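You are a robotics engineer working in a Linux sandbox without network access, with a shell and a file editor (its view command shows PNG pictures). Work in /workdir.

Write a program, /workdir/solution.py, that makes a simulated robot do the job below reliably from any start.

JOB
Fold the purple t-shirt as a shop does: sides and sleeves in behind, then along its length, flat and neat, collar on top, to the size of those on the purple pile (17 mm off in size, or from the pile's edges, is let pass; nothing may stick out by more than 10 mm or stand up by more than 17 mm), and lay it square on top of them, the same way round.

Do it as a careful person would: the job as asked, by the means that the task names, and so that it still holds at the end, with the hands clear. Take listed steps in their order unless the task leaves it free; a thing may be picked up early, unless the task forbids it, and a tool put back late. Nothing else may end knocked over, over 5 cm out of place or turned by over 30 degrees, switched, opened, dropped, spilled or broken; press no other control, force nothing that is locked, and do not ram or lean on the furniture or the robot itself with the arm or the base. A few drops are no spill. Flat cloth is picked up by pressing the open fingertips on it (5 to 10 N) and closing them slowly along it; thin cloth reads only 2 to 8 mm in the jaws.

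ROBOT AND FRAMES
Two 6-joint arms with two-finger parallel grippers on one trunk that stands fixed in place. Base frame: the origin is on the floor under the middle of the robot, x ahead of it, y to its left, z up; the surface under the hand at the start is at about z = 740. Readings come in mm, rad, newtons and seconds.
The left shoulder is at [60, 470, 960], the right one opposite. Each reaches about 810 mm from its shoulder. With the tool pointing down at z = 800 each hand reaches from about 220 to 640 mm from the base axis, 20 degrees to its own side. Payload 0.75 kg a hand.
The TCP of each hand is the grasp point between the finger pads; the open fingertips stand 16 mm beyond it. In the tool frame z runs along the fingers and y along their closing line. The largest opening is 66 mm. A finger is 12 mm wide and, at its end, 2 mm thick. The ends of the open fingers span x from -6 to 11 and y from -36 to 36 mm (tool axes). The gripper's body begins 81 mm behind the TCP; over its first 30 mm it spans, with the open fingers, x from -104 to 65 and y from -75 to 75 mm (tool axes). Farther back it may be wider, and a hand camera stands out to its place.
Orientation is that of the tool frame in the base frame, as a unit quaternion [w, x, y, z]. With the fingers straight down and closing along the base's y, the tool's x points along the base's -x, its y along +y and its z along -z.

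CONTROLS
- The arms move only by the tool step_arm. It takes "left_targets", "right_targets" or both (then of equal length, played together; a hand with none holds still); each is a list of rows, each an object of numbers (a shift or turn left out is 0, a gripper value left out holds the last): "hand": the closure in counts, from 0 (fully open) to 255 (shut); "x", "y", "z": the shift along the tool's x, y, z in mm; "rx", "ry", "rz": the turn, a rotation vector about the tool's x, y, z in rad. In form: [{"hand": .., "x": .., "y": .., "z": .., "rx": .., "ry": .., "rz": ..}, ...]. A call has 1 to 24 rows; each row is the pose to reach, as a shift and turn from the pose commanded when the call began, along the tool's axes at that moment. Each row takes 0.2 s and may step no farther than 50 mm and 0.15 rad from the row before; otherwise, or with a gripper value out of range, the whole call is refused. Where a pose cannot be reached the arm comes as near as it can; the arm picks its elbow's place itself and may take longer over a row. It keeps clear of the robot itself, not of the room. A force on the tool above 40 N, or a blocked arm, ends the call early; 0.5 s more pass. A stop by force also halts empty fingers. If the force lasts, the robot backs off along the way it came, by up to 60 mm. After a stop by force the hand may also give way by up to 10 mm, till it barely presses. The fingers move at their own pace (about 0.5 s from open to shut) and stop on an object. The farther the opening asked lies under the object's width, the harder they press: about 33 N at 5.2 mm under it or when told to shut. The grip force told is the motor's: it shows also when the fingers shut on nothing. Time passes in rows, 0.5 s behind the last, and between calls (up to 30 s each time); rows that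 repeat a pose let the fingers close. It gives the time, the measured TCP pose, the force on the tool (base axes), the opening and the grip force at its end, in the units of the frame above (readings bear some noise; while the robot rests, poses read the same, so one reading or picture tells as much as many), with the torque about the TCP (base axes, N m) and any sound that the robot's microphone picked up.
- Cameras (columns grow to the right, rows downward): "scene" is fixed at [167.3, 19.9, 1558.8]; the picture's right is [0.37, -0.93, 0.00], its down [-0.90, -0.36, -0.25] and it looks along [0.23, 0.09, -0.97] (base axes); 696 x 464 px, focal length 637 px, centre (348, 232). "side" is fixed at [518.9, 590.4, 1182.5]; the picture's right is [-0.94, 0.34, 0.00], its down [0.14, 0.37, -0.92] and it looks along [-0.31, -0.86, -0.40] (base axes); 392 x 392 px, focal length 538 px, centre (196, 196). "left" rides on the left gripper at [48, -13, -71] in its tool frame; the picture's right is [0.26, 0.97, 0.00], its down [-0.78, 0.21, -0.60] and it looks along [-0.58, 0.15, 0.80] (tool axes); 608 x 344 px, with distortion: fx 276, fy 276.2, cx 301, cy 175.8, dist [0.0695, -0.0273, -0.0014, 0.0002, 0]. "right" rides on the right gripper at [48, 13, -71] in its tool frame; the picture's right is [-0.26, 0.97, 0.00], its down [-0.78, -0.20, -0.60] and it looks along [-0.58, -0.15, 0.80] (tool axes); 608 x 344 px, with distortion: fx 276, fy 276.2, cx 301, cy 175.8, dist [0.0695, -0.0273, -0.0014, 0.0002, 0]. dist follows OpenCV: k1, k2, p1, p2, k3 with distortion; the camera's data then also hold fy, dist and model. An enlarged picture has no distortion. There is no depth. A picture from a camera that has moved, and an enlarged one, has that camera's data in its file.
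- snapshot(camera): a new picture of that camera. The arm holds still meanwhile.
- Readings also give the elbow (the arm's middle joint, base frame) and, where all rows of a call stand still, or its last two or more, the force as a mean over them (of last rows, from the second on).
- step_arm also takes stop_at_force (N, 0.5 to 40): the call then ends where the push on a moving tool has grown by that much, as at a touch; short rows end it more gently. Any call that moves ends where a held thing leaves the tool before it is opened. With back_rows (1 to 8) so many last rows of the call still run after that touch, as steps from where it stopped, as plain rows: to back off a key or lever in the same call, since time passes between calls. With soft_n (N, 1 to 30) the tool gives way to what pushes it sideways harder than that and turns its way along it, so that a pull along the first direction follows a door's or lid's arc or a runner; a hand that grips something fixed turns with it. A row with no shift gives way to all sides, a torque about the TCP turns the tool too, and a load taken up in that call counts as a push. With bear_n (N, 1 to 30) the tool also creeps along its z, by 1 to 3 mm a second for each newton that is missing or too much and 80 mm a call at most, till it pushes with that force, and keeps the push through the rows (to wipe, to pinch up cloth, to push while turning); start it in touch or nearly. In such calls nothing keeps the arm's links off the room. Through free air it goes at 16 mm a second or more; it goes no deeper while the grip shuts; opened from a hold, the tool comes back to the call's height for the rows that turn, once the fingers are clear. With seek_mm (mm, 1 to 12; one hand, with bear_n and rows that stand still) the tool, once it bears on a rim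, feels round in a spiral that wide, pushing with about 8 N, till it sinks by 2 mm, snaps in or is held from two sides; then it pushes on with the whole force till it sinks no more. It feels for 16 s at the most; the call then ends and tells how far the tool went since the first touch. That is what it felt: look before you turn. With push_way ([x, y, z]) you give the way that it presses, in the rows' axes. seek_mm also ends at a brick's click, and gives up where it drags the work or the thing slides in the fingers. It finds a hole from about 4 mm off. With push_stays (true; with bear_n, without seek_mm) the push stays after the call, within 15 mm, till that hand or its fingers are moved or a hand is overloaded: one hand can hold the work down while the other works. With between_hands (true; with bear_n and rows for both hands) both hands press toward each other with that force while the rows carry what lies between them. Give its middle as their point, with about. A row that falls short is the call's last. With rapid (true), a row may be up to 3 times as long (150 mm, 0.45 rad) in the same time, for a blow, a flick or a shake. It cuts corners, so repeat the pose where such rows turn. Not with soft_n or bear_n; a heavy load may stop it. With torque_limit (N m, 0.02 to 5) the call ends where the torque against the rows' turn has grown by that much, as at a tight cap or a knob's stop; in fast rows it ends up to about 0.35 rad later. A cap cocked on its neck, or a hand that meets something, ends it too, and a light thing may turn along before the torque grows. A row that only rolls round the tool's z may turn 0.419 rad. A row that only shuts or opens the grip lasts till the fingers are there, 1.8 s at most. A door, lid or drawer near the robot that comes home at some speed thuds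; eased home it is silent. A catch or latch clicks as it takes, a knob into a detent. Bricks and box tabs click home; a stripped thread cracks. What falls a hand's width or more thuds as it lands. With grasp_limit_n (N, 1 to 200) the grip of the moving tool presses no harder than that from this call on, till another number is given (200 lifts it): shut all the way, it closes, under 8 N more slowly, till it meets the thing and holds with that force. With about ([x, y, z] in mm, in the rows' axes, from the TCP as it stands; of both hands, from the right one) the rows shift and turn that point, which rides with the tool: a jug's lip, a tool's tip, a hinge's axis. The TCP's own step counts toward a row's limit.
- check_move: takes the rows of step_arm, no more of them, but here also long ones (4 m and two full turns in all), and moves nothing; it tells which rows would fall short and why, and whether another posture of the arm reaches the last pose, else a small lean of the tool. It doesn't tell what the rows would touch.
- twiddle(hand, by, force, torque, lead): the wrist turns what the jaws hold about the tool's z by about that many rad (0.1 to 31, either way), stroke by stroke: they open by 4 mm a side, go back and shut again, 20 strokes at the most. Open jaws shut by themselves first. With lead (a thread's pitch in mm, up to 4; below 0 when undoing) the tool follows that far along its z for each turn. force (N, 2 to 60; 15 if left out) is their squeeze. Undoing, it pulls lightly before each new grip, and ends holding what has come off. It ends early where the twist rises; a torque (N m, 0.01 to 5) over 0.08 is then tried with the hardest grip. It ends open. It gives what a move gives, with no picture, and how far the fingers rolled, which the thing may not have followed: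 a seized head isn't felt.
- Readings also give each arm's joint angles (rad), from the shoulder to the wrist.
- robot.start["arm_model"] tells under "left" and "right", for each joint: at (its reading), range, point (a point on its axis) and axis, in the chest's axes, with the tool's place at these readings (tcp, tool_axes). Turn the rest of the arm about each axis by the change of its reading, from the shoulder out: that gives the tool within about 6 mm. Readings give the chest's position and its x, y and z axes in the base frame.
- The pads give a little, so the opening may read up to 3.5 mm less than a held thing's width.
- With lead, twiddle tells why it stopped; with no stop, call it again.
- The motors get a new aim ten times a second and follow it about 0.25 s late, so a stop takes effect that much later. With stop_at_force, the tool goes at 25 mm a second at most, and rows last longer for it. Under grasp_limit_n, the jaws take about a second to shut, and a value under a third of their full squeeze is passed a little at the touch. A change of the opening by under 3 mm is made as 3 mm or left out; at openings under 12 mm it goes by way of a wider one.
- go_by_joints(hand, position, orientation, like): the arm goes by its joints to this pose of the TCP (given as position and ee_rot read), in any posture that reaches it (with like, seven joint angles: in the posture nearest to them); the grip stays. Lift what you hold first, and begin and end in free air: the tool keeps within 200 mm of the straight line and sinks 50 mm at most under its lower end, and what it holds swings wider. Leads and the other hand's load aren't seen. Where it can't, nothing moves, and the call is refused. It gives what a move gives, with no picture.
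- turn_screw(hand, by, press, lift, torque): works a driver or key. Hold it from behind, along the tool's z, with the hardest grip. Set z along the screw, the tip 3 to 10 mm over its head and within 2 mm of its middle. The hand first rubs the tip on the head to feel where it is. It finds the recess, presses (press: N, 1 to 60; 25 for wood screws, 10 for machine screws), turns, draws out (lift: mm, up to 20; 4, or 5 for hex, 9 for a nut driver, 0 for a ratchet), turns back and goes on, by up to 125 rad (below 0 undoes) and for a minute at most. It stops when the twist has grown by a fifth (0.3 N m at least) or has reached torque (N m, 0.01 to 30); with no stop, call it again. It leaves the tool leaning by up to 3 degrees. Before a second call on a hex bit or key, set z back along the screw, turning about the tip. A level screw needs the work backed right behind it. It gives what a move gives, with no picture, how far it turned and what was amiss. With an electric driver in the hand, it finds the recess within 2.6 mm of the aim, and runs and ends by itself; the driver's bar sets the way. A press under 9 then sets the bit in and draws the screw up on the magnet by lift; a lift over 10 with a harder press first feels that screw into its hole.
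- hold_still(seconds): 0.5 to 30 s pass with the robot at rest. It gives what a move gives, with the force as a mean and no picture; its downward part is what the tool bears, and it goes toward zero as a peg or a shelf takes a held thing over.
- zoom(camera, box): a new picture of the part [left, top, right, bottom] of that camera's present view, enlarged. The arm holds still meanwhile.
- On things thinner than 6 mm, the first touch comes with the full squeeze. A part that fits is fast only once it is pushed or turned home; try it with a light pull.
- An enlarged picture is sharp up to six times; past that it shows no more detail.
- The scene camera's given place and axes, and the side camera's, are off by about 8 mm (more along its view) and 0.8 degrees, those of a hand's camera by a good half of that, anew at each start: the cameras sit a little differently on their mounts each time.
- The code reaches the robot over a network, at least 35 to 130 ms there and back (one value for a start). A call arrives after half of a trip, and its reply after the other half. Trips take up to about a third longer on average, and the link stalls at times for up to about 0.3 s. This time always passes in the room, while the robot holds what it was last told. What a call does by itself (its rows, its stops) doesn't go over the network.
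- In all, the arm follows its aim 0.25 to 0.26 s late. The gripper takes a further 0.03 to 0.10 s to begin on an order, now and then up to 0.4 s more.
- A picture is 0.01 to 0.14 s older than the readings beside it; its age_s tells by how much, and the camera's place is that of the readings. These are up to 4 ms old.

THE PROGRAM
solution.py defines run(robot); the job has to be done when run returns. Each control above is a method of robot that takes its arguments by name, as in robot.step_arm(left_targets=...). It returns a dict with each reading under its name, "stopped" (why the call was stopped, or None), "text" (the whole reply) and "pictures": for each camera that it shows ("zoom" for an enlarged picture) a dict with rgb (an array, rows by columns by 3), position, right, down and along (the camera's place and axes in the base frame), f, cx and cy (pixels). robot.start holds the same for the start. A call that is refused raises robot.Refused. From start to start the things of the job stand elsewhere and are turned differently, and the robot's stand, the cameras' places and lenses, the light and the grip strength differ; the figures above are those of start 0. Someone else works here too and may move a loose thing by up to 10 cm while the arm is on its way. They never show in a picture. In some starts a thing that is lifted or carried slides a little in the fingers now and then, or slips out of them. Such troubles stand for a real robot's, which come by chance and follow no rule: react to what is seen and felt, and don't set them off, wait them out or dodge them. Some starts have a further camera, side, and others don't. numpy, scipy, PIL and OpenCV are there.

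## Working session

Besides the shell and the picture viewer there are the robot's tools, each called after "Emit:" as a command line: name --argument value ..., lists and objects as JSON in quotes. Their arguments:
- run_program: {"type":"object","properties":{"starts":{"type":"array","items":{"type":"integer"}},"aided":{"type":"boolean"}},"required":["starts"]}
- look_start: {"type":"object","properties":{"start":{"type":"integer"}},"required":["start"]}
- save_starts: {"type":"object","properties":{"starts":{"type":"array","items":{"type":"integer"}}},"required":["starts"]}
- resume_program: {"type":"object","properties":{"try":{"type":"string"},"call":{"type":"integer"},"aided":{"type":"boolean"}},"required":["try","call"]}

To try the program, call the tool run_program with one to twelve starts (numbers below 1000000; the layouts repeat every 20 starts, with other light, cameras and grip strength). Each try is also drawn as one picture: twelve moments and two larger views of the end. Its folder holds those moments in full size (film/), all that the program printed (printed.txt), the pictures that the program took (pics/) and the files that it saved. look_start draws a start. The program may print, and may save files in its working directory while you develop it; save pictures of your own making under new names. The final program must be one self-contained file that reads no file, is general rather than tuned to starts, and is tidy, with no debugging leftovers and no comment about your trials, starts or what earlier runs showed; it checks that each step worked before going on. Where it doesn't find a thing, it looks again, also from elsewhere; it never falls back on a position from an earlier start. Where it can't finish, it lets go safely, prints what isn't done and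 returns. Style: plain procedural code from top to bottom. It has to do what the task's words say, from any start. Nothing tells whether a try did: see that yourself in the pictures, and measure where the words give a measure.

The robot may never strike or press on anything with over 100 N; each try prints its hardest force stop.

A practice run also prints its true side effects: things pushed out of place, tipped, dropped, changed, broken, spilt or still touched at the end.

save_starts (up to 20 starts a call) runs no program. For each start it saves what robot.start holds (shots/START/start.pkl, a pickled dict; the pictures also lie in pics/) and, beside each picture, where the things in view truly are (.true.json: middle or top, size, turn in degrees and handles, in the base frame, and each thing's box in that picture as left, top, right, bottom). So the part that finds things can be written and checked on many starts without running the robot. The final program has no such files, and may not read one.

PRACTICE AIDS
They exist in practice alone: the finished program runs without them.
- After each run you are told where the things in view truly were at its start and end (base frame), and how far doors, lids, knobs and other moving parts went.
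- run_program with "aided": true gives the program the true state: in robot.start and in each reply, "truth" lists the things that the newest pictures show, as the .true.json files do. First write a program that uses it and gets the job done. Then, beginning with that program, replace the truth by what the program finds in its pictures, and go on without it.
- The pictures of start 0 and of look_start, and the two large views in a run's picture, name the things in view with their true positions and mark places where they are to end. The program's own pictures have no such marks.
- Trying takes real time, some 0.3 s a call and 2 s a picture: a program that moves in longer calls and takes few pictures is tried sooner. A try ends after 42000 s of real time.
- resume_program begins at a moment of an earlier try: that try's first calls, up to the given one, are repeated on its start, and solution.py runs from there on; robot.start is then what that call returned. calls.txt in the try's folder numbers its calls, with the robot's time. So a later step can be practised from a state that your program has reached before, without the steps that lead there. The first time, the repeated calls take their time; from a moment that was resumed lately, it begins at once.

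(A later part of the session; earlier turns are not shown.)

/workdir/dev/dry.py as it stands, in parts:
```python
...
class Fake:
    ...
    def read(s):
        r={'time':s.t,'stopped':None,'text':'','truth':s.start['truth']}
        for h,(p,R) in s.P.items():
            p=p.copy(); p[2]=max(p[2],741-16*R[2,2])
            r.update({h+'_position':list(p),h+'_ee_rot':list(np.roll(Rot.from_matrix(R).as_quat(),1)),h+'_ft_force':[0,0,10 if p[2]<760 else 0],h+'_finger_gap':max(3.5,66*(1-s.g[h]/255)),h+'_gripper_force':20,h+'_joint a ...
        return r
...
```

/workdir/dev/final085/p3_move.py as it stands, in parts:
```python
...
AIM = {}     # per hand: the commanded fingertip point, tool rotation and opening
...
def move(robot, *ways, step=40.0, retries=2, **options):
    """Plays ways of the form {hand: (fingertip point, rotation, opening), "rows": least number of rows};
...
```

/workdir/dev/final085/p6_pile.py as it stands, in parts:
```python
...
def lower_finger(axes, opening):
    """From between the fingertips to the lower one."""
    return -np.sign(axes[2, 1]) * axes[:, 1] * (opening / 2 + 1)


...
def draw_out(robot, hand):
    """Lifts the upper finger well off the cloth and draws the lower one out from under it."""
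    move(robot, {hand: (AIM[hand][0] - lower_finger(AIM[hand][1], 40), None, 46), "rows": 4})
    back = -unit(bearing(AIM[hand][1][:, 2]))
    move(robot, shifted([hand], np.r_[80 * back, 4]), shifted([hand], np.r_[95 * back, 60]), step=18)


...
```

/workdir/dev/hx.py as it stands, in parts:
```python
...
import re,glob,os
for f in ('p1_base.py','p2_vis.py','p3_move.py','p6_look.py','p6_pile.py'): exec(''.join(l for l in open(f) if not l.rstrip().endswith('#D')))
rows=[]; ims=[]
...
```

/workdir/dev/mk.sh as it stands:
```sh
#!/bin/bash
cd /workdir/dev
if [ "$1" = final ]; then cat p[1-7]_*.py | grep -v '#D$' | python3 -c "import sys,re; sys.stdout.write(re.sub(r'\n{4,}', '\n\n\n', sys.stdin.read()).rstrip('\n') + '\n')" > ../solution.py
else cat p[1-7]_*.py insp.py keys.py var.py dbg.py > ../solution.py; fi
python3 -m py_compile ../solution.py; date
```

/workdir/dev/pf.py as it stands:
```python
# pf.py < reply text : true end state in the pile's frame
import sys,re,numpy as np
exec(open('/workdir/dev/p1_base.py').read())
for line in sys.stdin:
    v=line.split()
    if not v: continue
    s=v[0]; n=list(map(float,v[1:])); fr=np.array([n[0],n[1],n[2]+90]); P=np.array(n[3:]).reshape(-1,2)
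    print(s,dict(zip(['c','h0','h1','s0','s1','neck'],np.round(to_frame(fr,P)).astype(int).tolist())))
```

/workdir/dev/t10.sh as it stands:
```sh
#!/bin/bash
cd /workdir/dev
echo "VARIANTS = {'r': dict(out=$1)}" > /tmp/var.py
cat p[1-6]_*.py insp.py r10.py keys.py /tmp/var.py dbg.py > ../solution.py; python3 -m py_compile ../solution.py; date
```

View /workdir/pics/m.png

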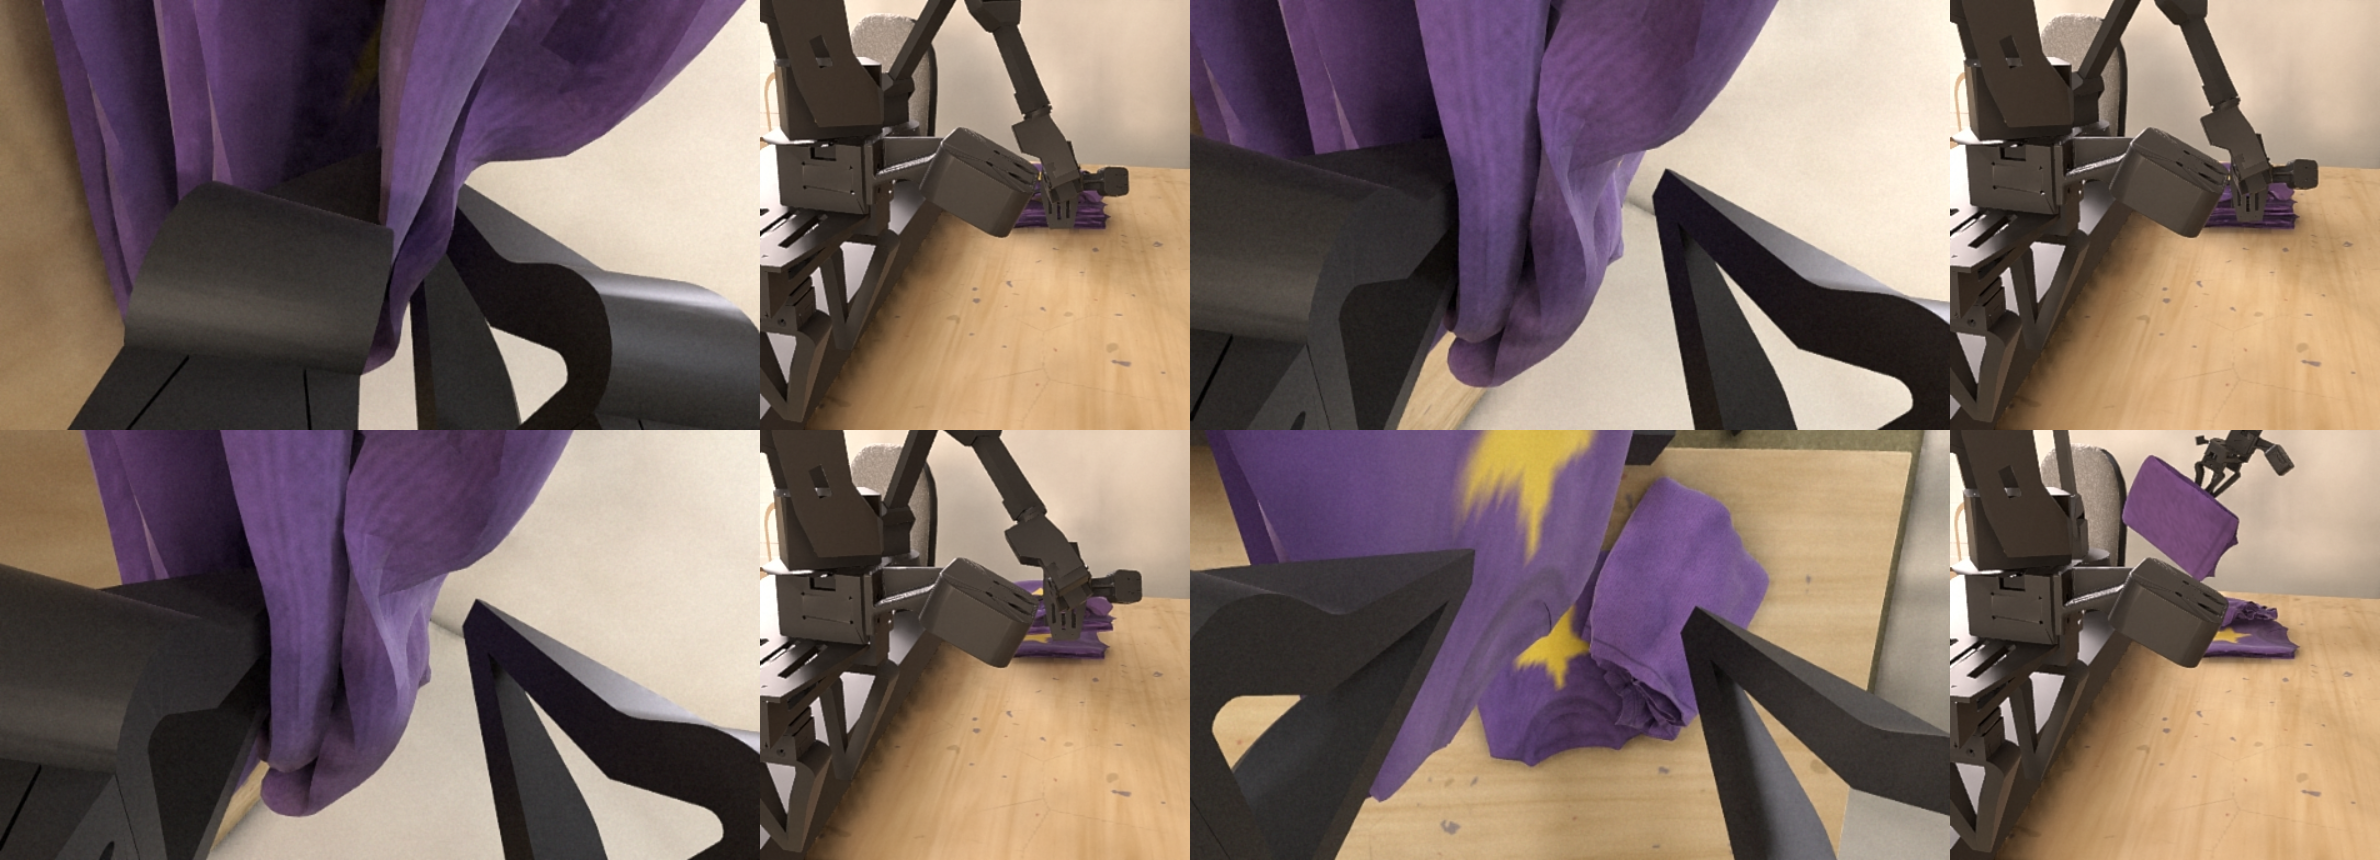

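```bash
cd /workdir/dev; python3 - <<'E'
s=open('p6_pile.py').read()
old='''    """Lifts the upper finger well off the cloth and draws the lower one out from under it."""
    move(robot, {hand: (AIM[hand][0] - lower_finger(AIM[hand][1], 40), None, 46), "rows": 4})
'''
new='''    """Lifts the upper finger well off the cloth and draws the lower one out from under it.
    The jaws open faster than the arm follows, so the hand rises first; else the lower finger would dig in."""
    raised = AIM[hand][0] - lower_finger(AIM[hand][1], 40) + [0, 0, 3]
    move(robot, {hand: (raised,), "rows": 2}, {"rows": 1}, {hand: (raised, None, 46), "rows": 3})
'''
assert old in s
open('p6_pile.py','w').write(s.replace(old,new))
E
./t10.sh 'lambda robot, hand, see: draw_out(robot, hand)'
```

```text
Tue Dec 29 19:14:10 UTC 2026
```

Emit:
resume_program --try "085_start629" --call 116 --aided true

```text
start 629: the program ran to its end; ended at 167 s after 10 calls; force stops 0; side effects: none; picture: runs/087_start629/film.png
truly, at the start (base frame, mm): purple t-shirt middle [431.0, 20.0, 742.0], its own corners (two of the hem, then the upper outer ends) [[200.0, -147.0, 742.0], [200.0, 186.0, 742.0], [546.0, 272.0, 743.0], [546.0, -232.0, 743.0]], the middle of its top edge [634.0, 20.0, 742.0], 100% lying open; folded purple t-shirt middle [361.0, 522.0, 771.0], turned -75.0 degrees; folded purple t-shirt middle [374.0, 524.0, 750.0], turned -77.0 degrees
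truly, at the end (base frame, mm): purple t-shirt middle [352.0, 523.0, 795.0], its own corners (two of the hem, then the upper outer ends) [[436.0, 580.0, 787.0], [426.0, 527.0, 793.0], [388.0, 582.0, 791.0], [412.0, 489.0, 811.0]], the middle of its top edge [444.0, 557.0, 785.0], 27% lying open; folded purple t-shirt middle [361.0, 522.0, 771.0], turned -75.0 degrees; folded purple t-shirt middle [374.0, 524.0, 750.0], turned -77.0 degrees; confetti tube middle [570.0, -474.0, 845.0], turned -95.0 degrees; confetti tube middle [575.0, -557.0, 845.0], turned -88.0 degrees
start pile ([0, 0], 771.0, np.float64(0.0)) tip [2, -36] 789.5 g 7.5 F [-6.7, 3.5, 6.0] [([-8, 4], 796.0, 'neck', [89, 10], 'own', [[86, 36], [63, -13], [41, 50], [41, -45]], 'corners', [[95, 98], [-109, 84], [-102, -76], [94, -63]], 'top', 835.0)]
[[-0.993, -0.062, -0.102], [-0.12, 0.468, 0.876], [-0.006, 0.882, -0.472]] [0.473, 0.679, 0.0, 1.974, -0.841, 1.384, 1.169]
laid pile ([0, 0], 771.0, np.float64(0.0)) tip [2, -36] 789.5 g 7.5 F [-6.7, 3.5, 6.0] [([-8, 4], 796.0, 'neck', [90, 10], 'own', [[86, 36], [63, -13], [41, 50], [41, -45]], 'corners', [[95, 98], [-109, 84], [-102, -77], [94, -63]], 'top', 833.0)]
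out pile ([0, 0], 771.0, np.float64(0.0)) tip [-12, -117] 861.0 g 46.2 F [1.4, 0.2, -7.1] [([-8, 3], 795.0, 'neck', [89, 12], 'own', [[87, 37], [64, -12], [42, 51], [41, -45]], 'corners', [[95, 99], [-110, 84], [-104, -81], [93, -65]], 'top', 822.0)]
end pile ([0, 0], 771.0, np.float64(0.0)) tip [-70, 20] 1003.1 g 66.0 F [-2.2, 0.4, -4.7] [([-8, 3], 795.0, 'neck', [89, 12], 'own', [[87, 37], [64, -12], [42, 51], [41, -45]], 'corners', [[95, 99], [-110, 84], [-104, -81], [93, -65]], 'top', 822.0)]
```

```bash
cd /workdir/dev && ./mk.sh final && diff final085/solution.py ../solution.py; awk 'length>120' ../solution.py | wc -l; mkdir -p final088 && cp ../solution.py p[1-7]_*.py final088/
```

```text
1118,1119c1118,1121
<     """Lifts the upper finger well off the cloth and draws the lower one out from under it."""
<     move(robot, {hand: (AIM[hand][0] - lower_finger(AIM[hand][1], 40), None, 46), "rows": 4})
---
>     """Lifts the upper finger well off the cloth and draws the lower one out from under it.
>     The jaws open faster than the arm follows, so the hand rises first; else the lower finger would dig in."""
>     raised = AIM[hand][0] - lower_finger(AIM[hand][1], 40) + [0, 0, 3]
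>     move(robot, {hand: (raised,), "rows": 2}, {"rows": 1}, {hand: (raised, None, 46), "rows": 3})
0
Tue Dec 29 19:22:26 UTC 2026
```

Emit:
run_program --starts '[632,633,634,635,636,637,638,639,644,649,650,651]' --aided false

```text
start 632: the program ran to its end; ended at 204 s after 139 calls; force stops 0; side effects: none; picture: runs/088_start632/film.png
truly, at the start (base frame, mm): purple t-shirt middle [431.0, 20.0, 742.0], its own corners (two of the hem, then the upper outer ends) [[200.0, -147.0, 742.0], [200.0, 186.0, 742.0], [546.0, 272.0, 743.0], [546.0, -232.0, 743.0]], the middle of its top edge [634.0, 20.0, 742.0], 100% lying open; folded purple t-shirt middle [360.0, 439.0, 771.0], turned -107.0 degrees; folded purple t-shirt middle [367.0, 430.0, 750.0], turned -110.0 degrees
truly, at the end (base frame, mm): purple t-shirt middle [346.0, 440.0, 793.0], its own corners (two of the hem, then the upper outer ends) [[463.0, 469.0, 786.0], [413.0, 396.0, 790.0], [409.0, 469.0, 787.0], [369.0, 377.0, 798.0]], the middle of its top edge [458.0, 423.0, 783.0], 28% lying open; folded purple t-shirt middle [360.0, 439.0, 771.0], turned -107.0 degrees; folded purple t-shirt middle [367.0, 430.0, 750.0], turned -110.0 degrees; confetti tube middle [570.0, -474.0, 845.0], turned -95.0 degrees; confetti tube middle [575.0, -557.0, 845.0], turned -88.0 degrees
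The shirt lies folded on the pile.

start 633: the simulator could not run this start; take another

start 634: the simulator could not run this start; take another

start 635: the simulator could not run this start; take another

start 636: the simulator could not run this start; take another

start 637: the simulator could not run this start; take another

start 638: the program ran to its end; ended at 170 s after 120 calls; force stops 0; side effects: none; picture: runs/088_start638/film.png
truly, at the start (base frame, mm): purple t-shirt middle [431.0, 20.0, 742.0], its own corners (two of the hem, then the upper outer ends) [[200.0, -147.0, 742.0], [200.0, 186.0, 742.0], [546.0, 272.0, 743.0], [546.0, -232.0, 743.0]], the middle of its top edge [634.0, 20.0, 742.0], 100% lying open; folded purple t-shirt middle [463.0, 511.0, 771.0], turned -79.0 degrees; folded purple t-shirt middle [476.0, 512.0, 750.0], turned -81.0 degrees; bubble tub middle [568.0, -467.0, 1172.0], turned -89.0 degrees
truly, at the end (base frame, mm): purple t-shirt middle [498.0, -44.0, 746.0], its own corners (two of the hem, then the upper outer ends) [[320.0, -101.0, 748.0], [288.0, 44.0, 742.0], [524.0, 175.0, 744.0], [589.0, -6.0, 757.0]], the middle of its top edge [681.0, -35.0, 742.0], 68% lying open; folded purple t-shirt middle [463.0, 511.0, 771.0], turned -79.0 degrees; folded purple t-shirt middle [476.0, 512.0, 750.0], turned -81.0 degrees; confetti tube middle [570.0, -474.0, 845.0], turned -95.0 degrees; bubble tub middle [568.0, -467.0, 1172.0], turned -89.0 degrees; confetti tube middle [575.0, -557.0, 845.0], turned -88.0 degrees
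Trying again: the cloth slipped out of the fingers.
Trying again: the cloth slipped out of the fingers.
Not done: folding the sides in, folding the shirt along its length, laying it square on the pile (the shirt's edge was not where it seemed to be).

start 639: the simulator could not run this start; take another

start 644: the program ran to its end; ended at 231 s after 151 calls; force stops 0; side effects: none; picture: runs/088_start644/film.png
truly, at the start (base frame, mm): purple t-shirt middle [431.0, 20.0, 742.0], its own corners (two of the hem, then the upper outer ends) [[200.0, -147.0, 742.0], [200.0, 186.0, 742.0], [546.0, 272.0, 743.0], [546.0, -232.0, 743.0]], the middle of its top edge [634.0, 20.0, 742.0], 100% lying open; folded purple t-shirt middle [319.0, 380.0, 771.0], turned -68.0 degrees; folded purple t-shirt middle [332.0, 377.0, 750.0], turned -70.0 degrees; bubble tub middle [568.0, -467.0, 1172.0], turned -89.0 degrees
truly, at the end (base frame, mm): purple t-shirt middle [316.0, 375.0, 793.0], its own corners (two of the hem, then the upper outer ends) [[393.0, 458.0, 786.0], [400.0, 393.0, 790.0], [349.0, 431.0, 791.0], [376.0, 334.0, 800.0]], the middle of its top edge [413.0, 432.0, 783.0], 27% lying open; folded purple t-shirt middle [319.0, 380.0, 771.0], turned -68.0 degrees; folded purple t-shirt middle [332.0, 377.0, 750.0], turned -70.0 degrees; confetti tube middle [570.0, -474.0, 845.0], turned -95.0 degrees; bubble tub middle [568.0, -467.0, 1172.0], turned -89.0 degrees; confetti tube middle [575.0, -557.0, 845.0], turned -88.0 degrees
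The shirt lies folded on the pile.

start 649: the simulator could not run this start; take another

start 650: the simulator could not run this start; take another

start 651: the simulator could not run this start; take another
```

```bash
cd /workdir; uptime; nproc; ls -d runs/088_*; for d in runs/088_*; do echo $d $(tail -1 $d/calls.txt 2>/dev/null) $(stat -c %y $d | cut -c12-19); done; ls runs/088_start638/pics/*.png | xargs -n1 basename | tr '\n' ' '; cd dev; python3 fin2.py 88 632,644; cp ../pics/m.png ../pics/m2.png; python3 pf.py <<E
632 360 439 -107 346 440 463 469 413 396 409 469 369 377 458 423
644 319 380 -68 316 375 393 458 400 393 349 431 376 334 413 432
E
```

```text
 21:07:44 up  7:41,  0 users,  load average: 0.01, 0.01, 0.00
2
runs/088_start632
runs/088_start633
runs/088_start634
runs/088_start635
runs/088_start636
runs/088_start637
runs/088_start638
runs/088_start639
runs/088_start644
runs/088_start649
runs/088_start650
runs/088_start651
runs/088_start632 139 203.5 s snapshot 20:55:07
runs/088_start633 19:23:42
runs/088_start634 19:23:04
runs/088_start635 19:23:42
runs/088_start636 19:23:01
runs/088_start637 19:23:43
runs/088_start638 120 170.2 s step_arm 20:30:18
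runs/088_start639 19:23:02
runs/088_start644 151 230.8 s snapshot 21:03:01
runs/088_start649 19:23:05
runs/088_start650 19:23:43
runs/088_start651 19:23:04
000_left.png 000_right.png 000_scene.png 000_side.png 002_scene.png 003_scene.png 004_left.png 005_right.png 007_left.png 008_right.png 010_left.png 011_right.png 012_left.png 013_right.png 016_scene.png 018_left.png 020_left.png 022_left.png 025_left.png 027_left.png 029_left.png 032_scene.png 038_scene.png 040_left.png 041_right.png 050_scene.png 055_scene.png 056_scene.png 062_scene.png 064_right.png 065_left.png 073_scene.png 081_scene.png 087_scene.png 094_scene.png 101_scene.png 103_right.png 104_left.png 115_scene.png 121_scene.png 128_scene.png 135_scene.png 137_right.png 138_left.png 632 pile collar/crease/far/near [105. 107.  88.  88.] after [109. 113.  89.  93.] cam moved 8.6
644 pile collar/crease/far/near [110. 111.  89.  90.] after [115. 110.  91. 100.] cam moved 4.3
632 {'c': [-14, -3], 'h0': [90, 59], 'h1': [63, -26], 's0': [38, 43], 's1': [27, -57], 'neck': [98, 13]}
644 {'c': [-5, -4], 'h0': [98, 45], 'h1': [80, -18], 's0': [47, 36], 's1': [36, -64], 'neck': [107, 13]}
```

View /workdir/runs/088_start638/film.png

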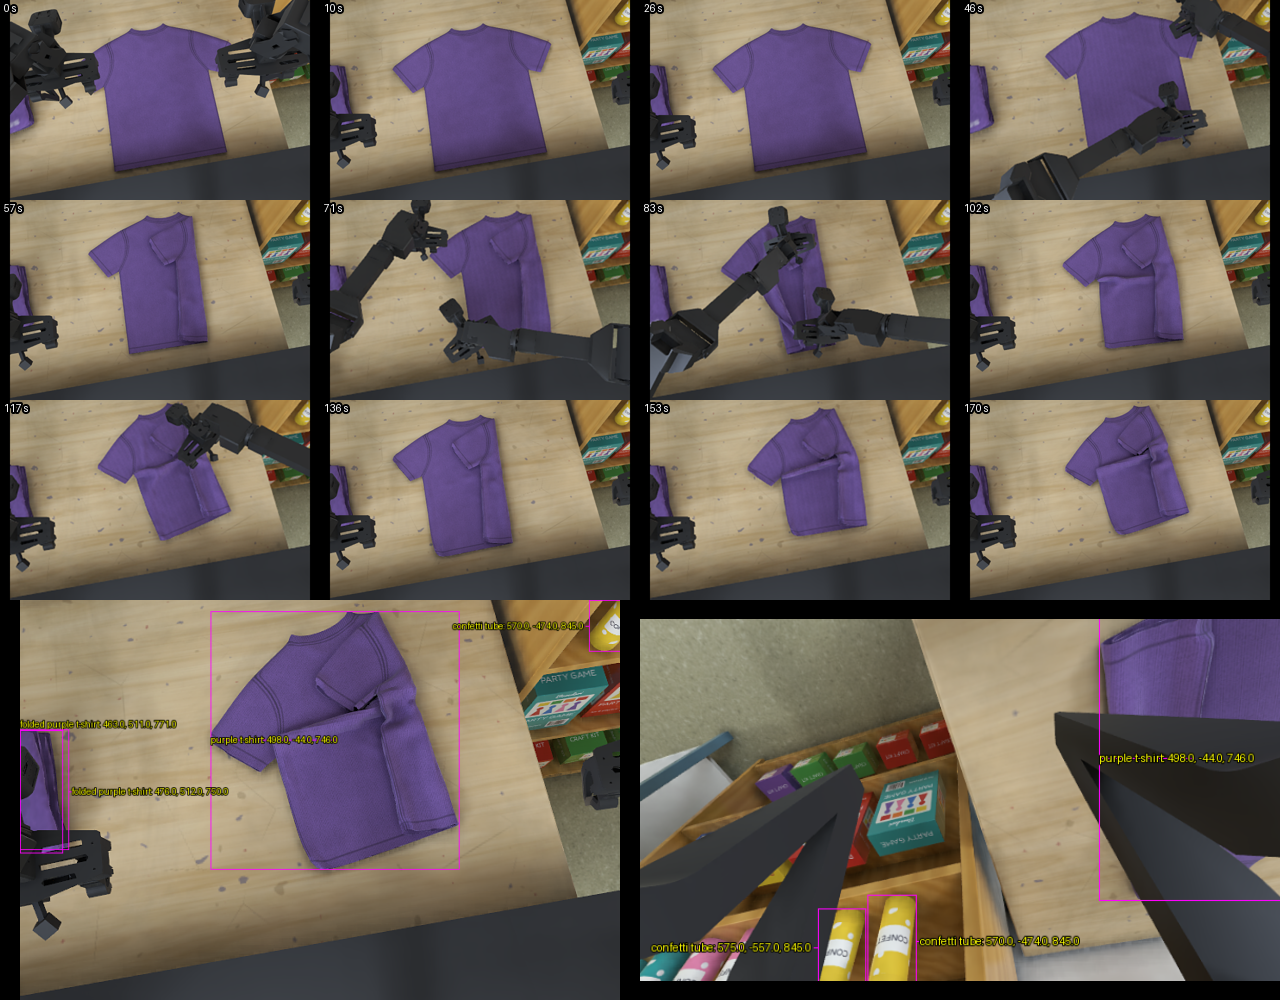

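View /workdir/pics/m2.png

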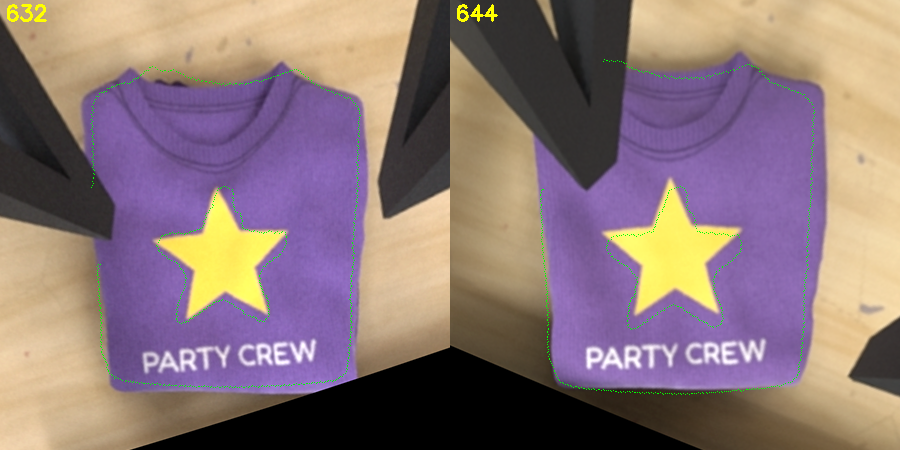

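```bash
cd /workdir && cmp solution.py dev/final088/solution.py && cmp solution.py runs/088_start644/solution.py && python3 -m py_compile solution.py && echo "solution.py is the tested final build"; grep -c "open(\|pickle\|truth\|#D" solution.py
```

```text
solution.py is the tested final build
0
```

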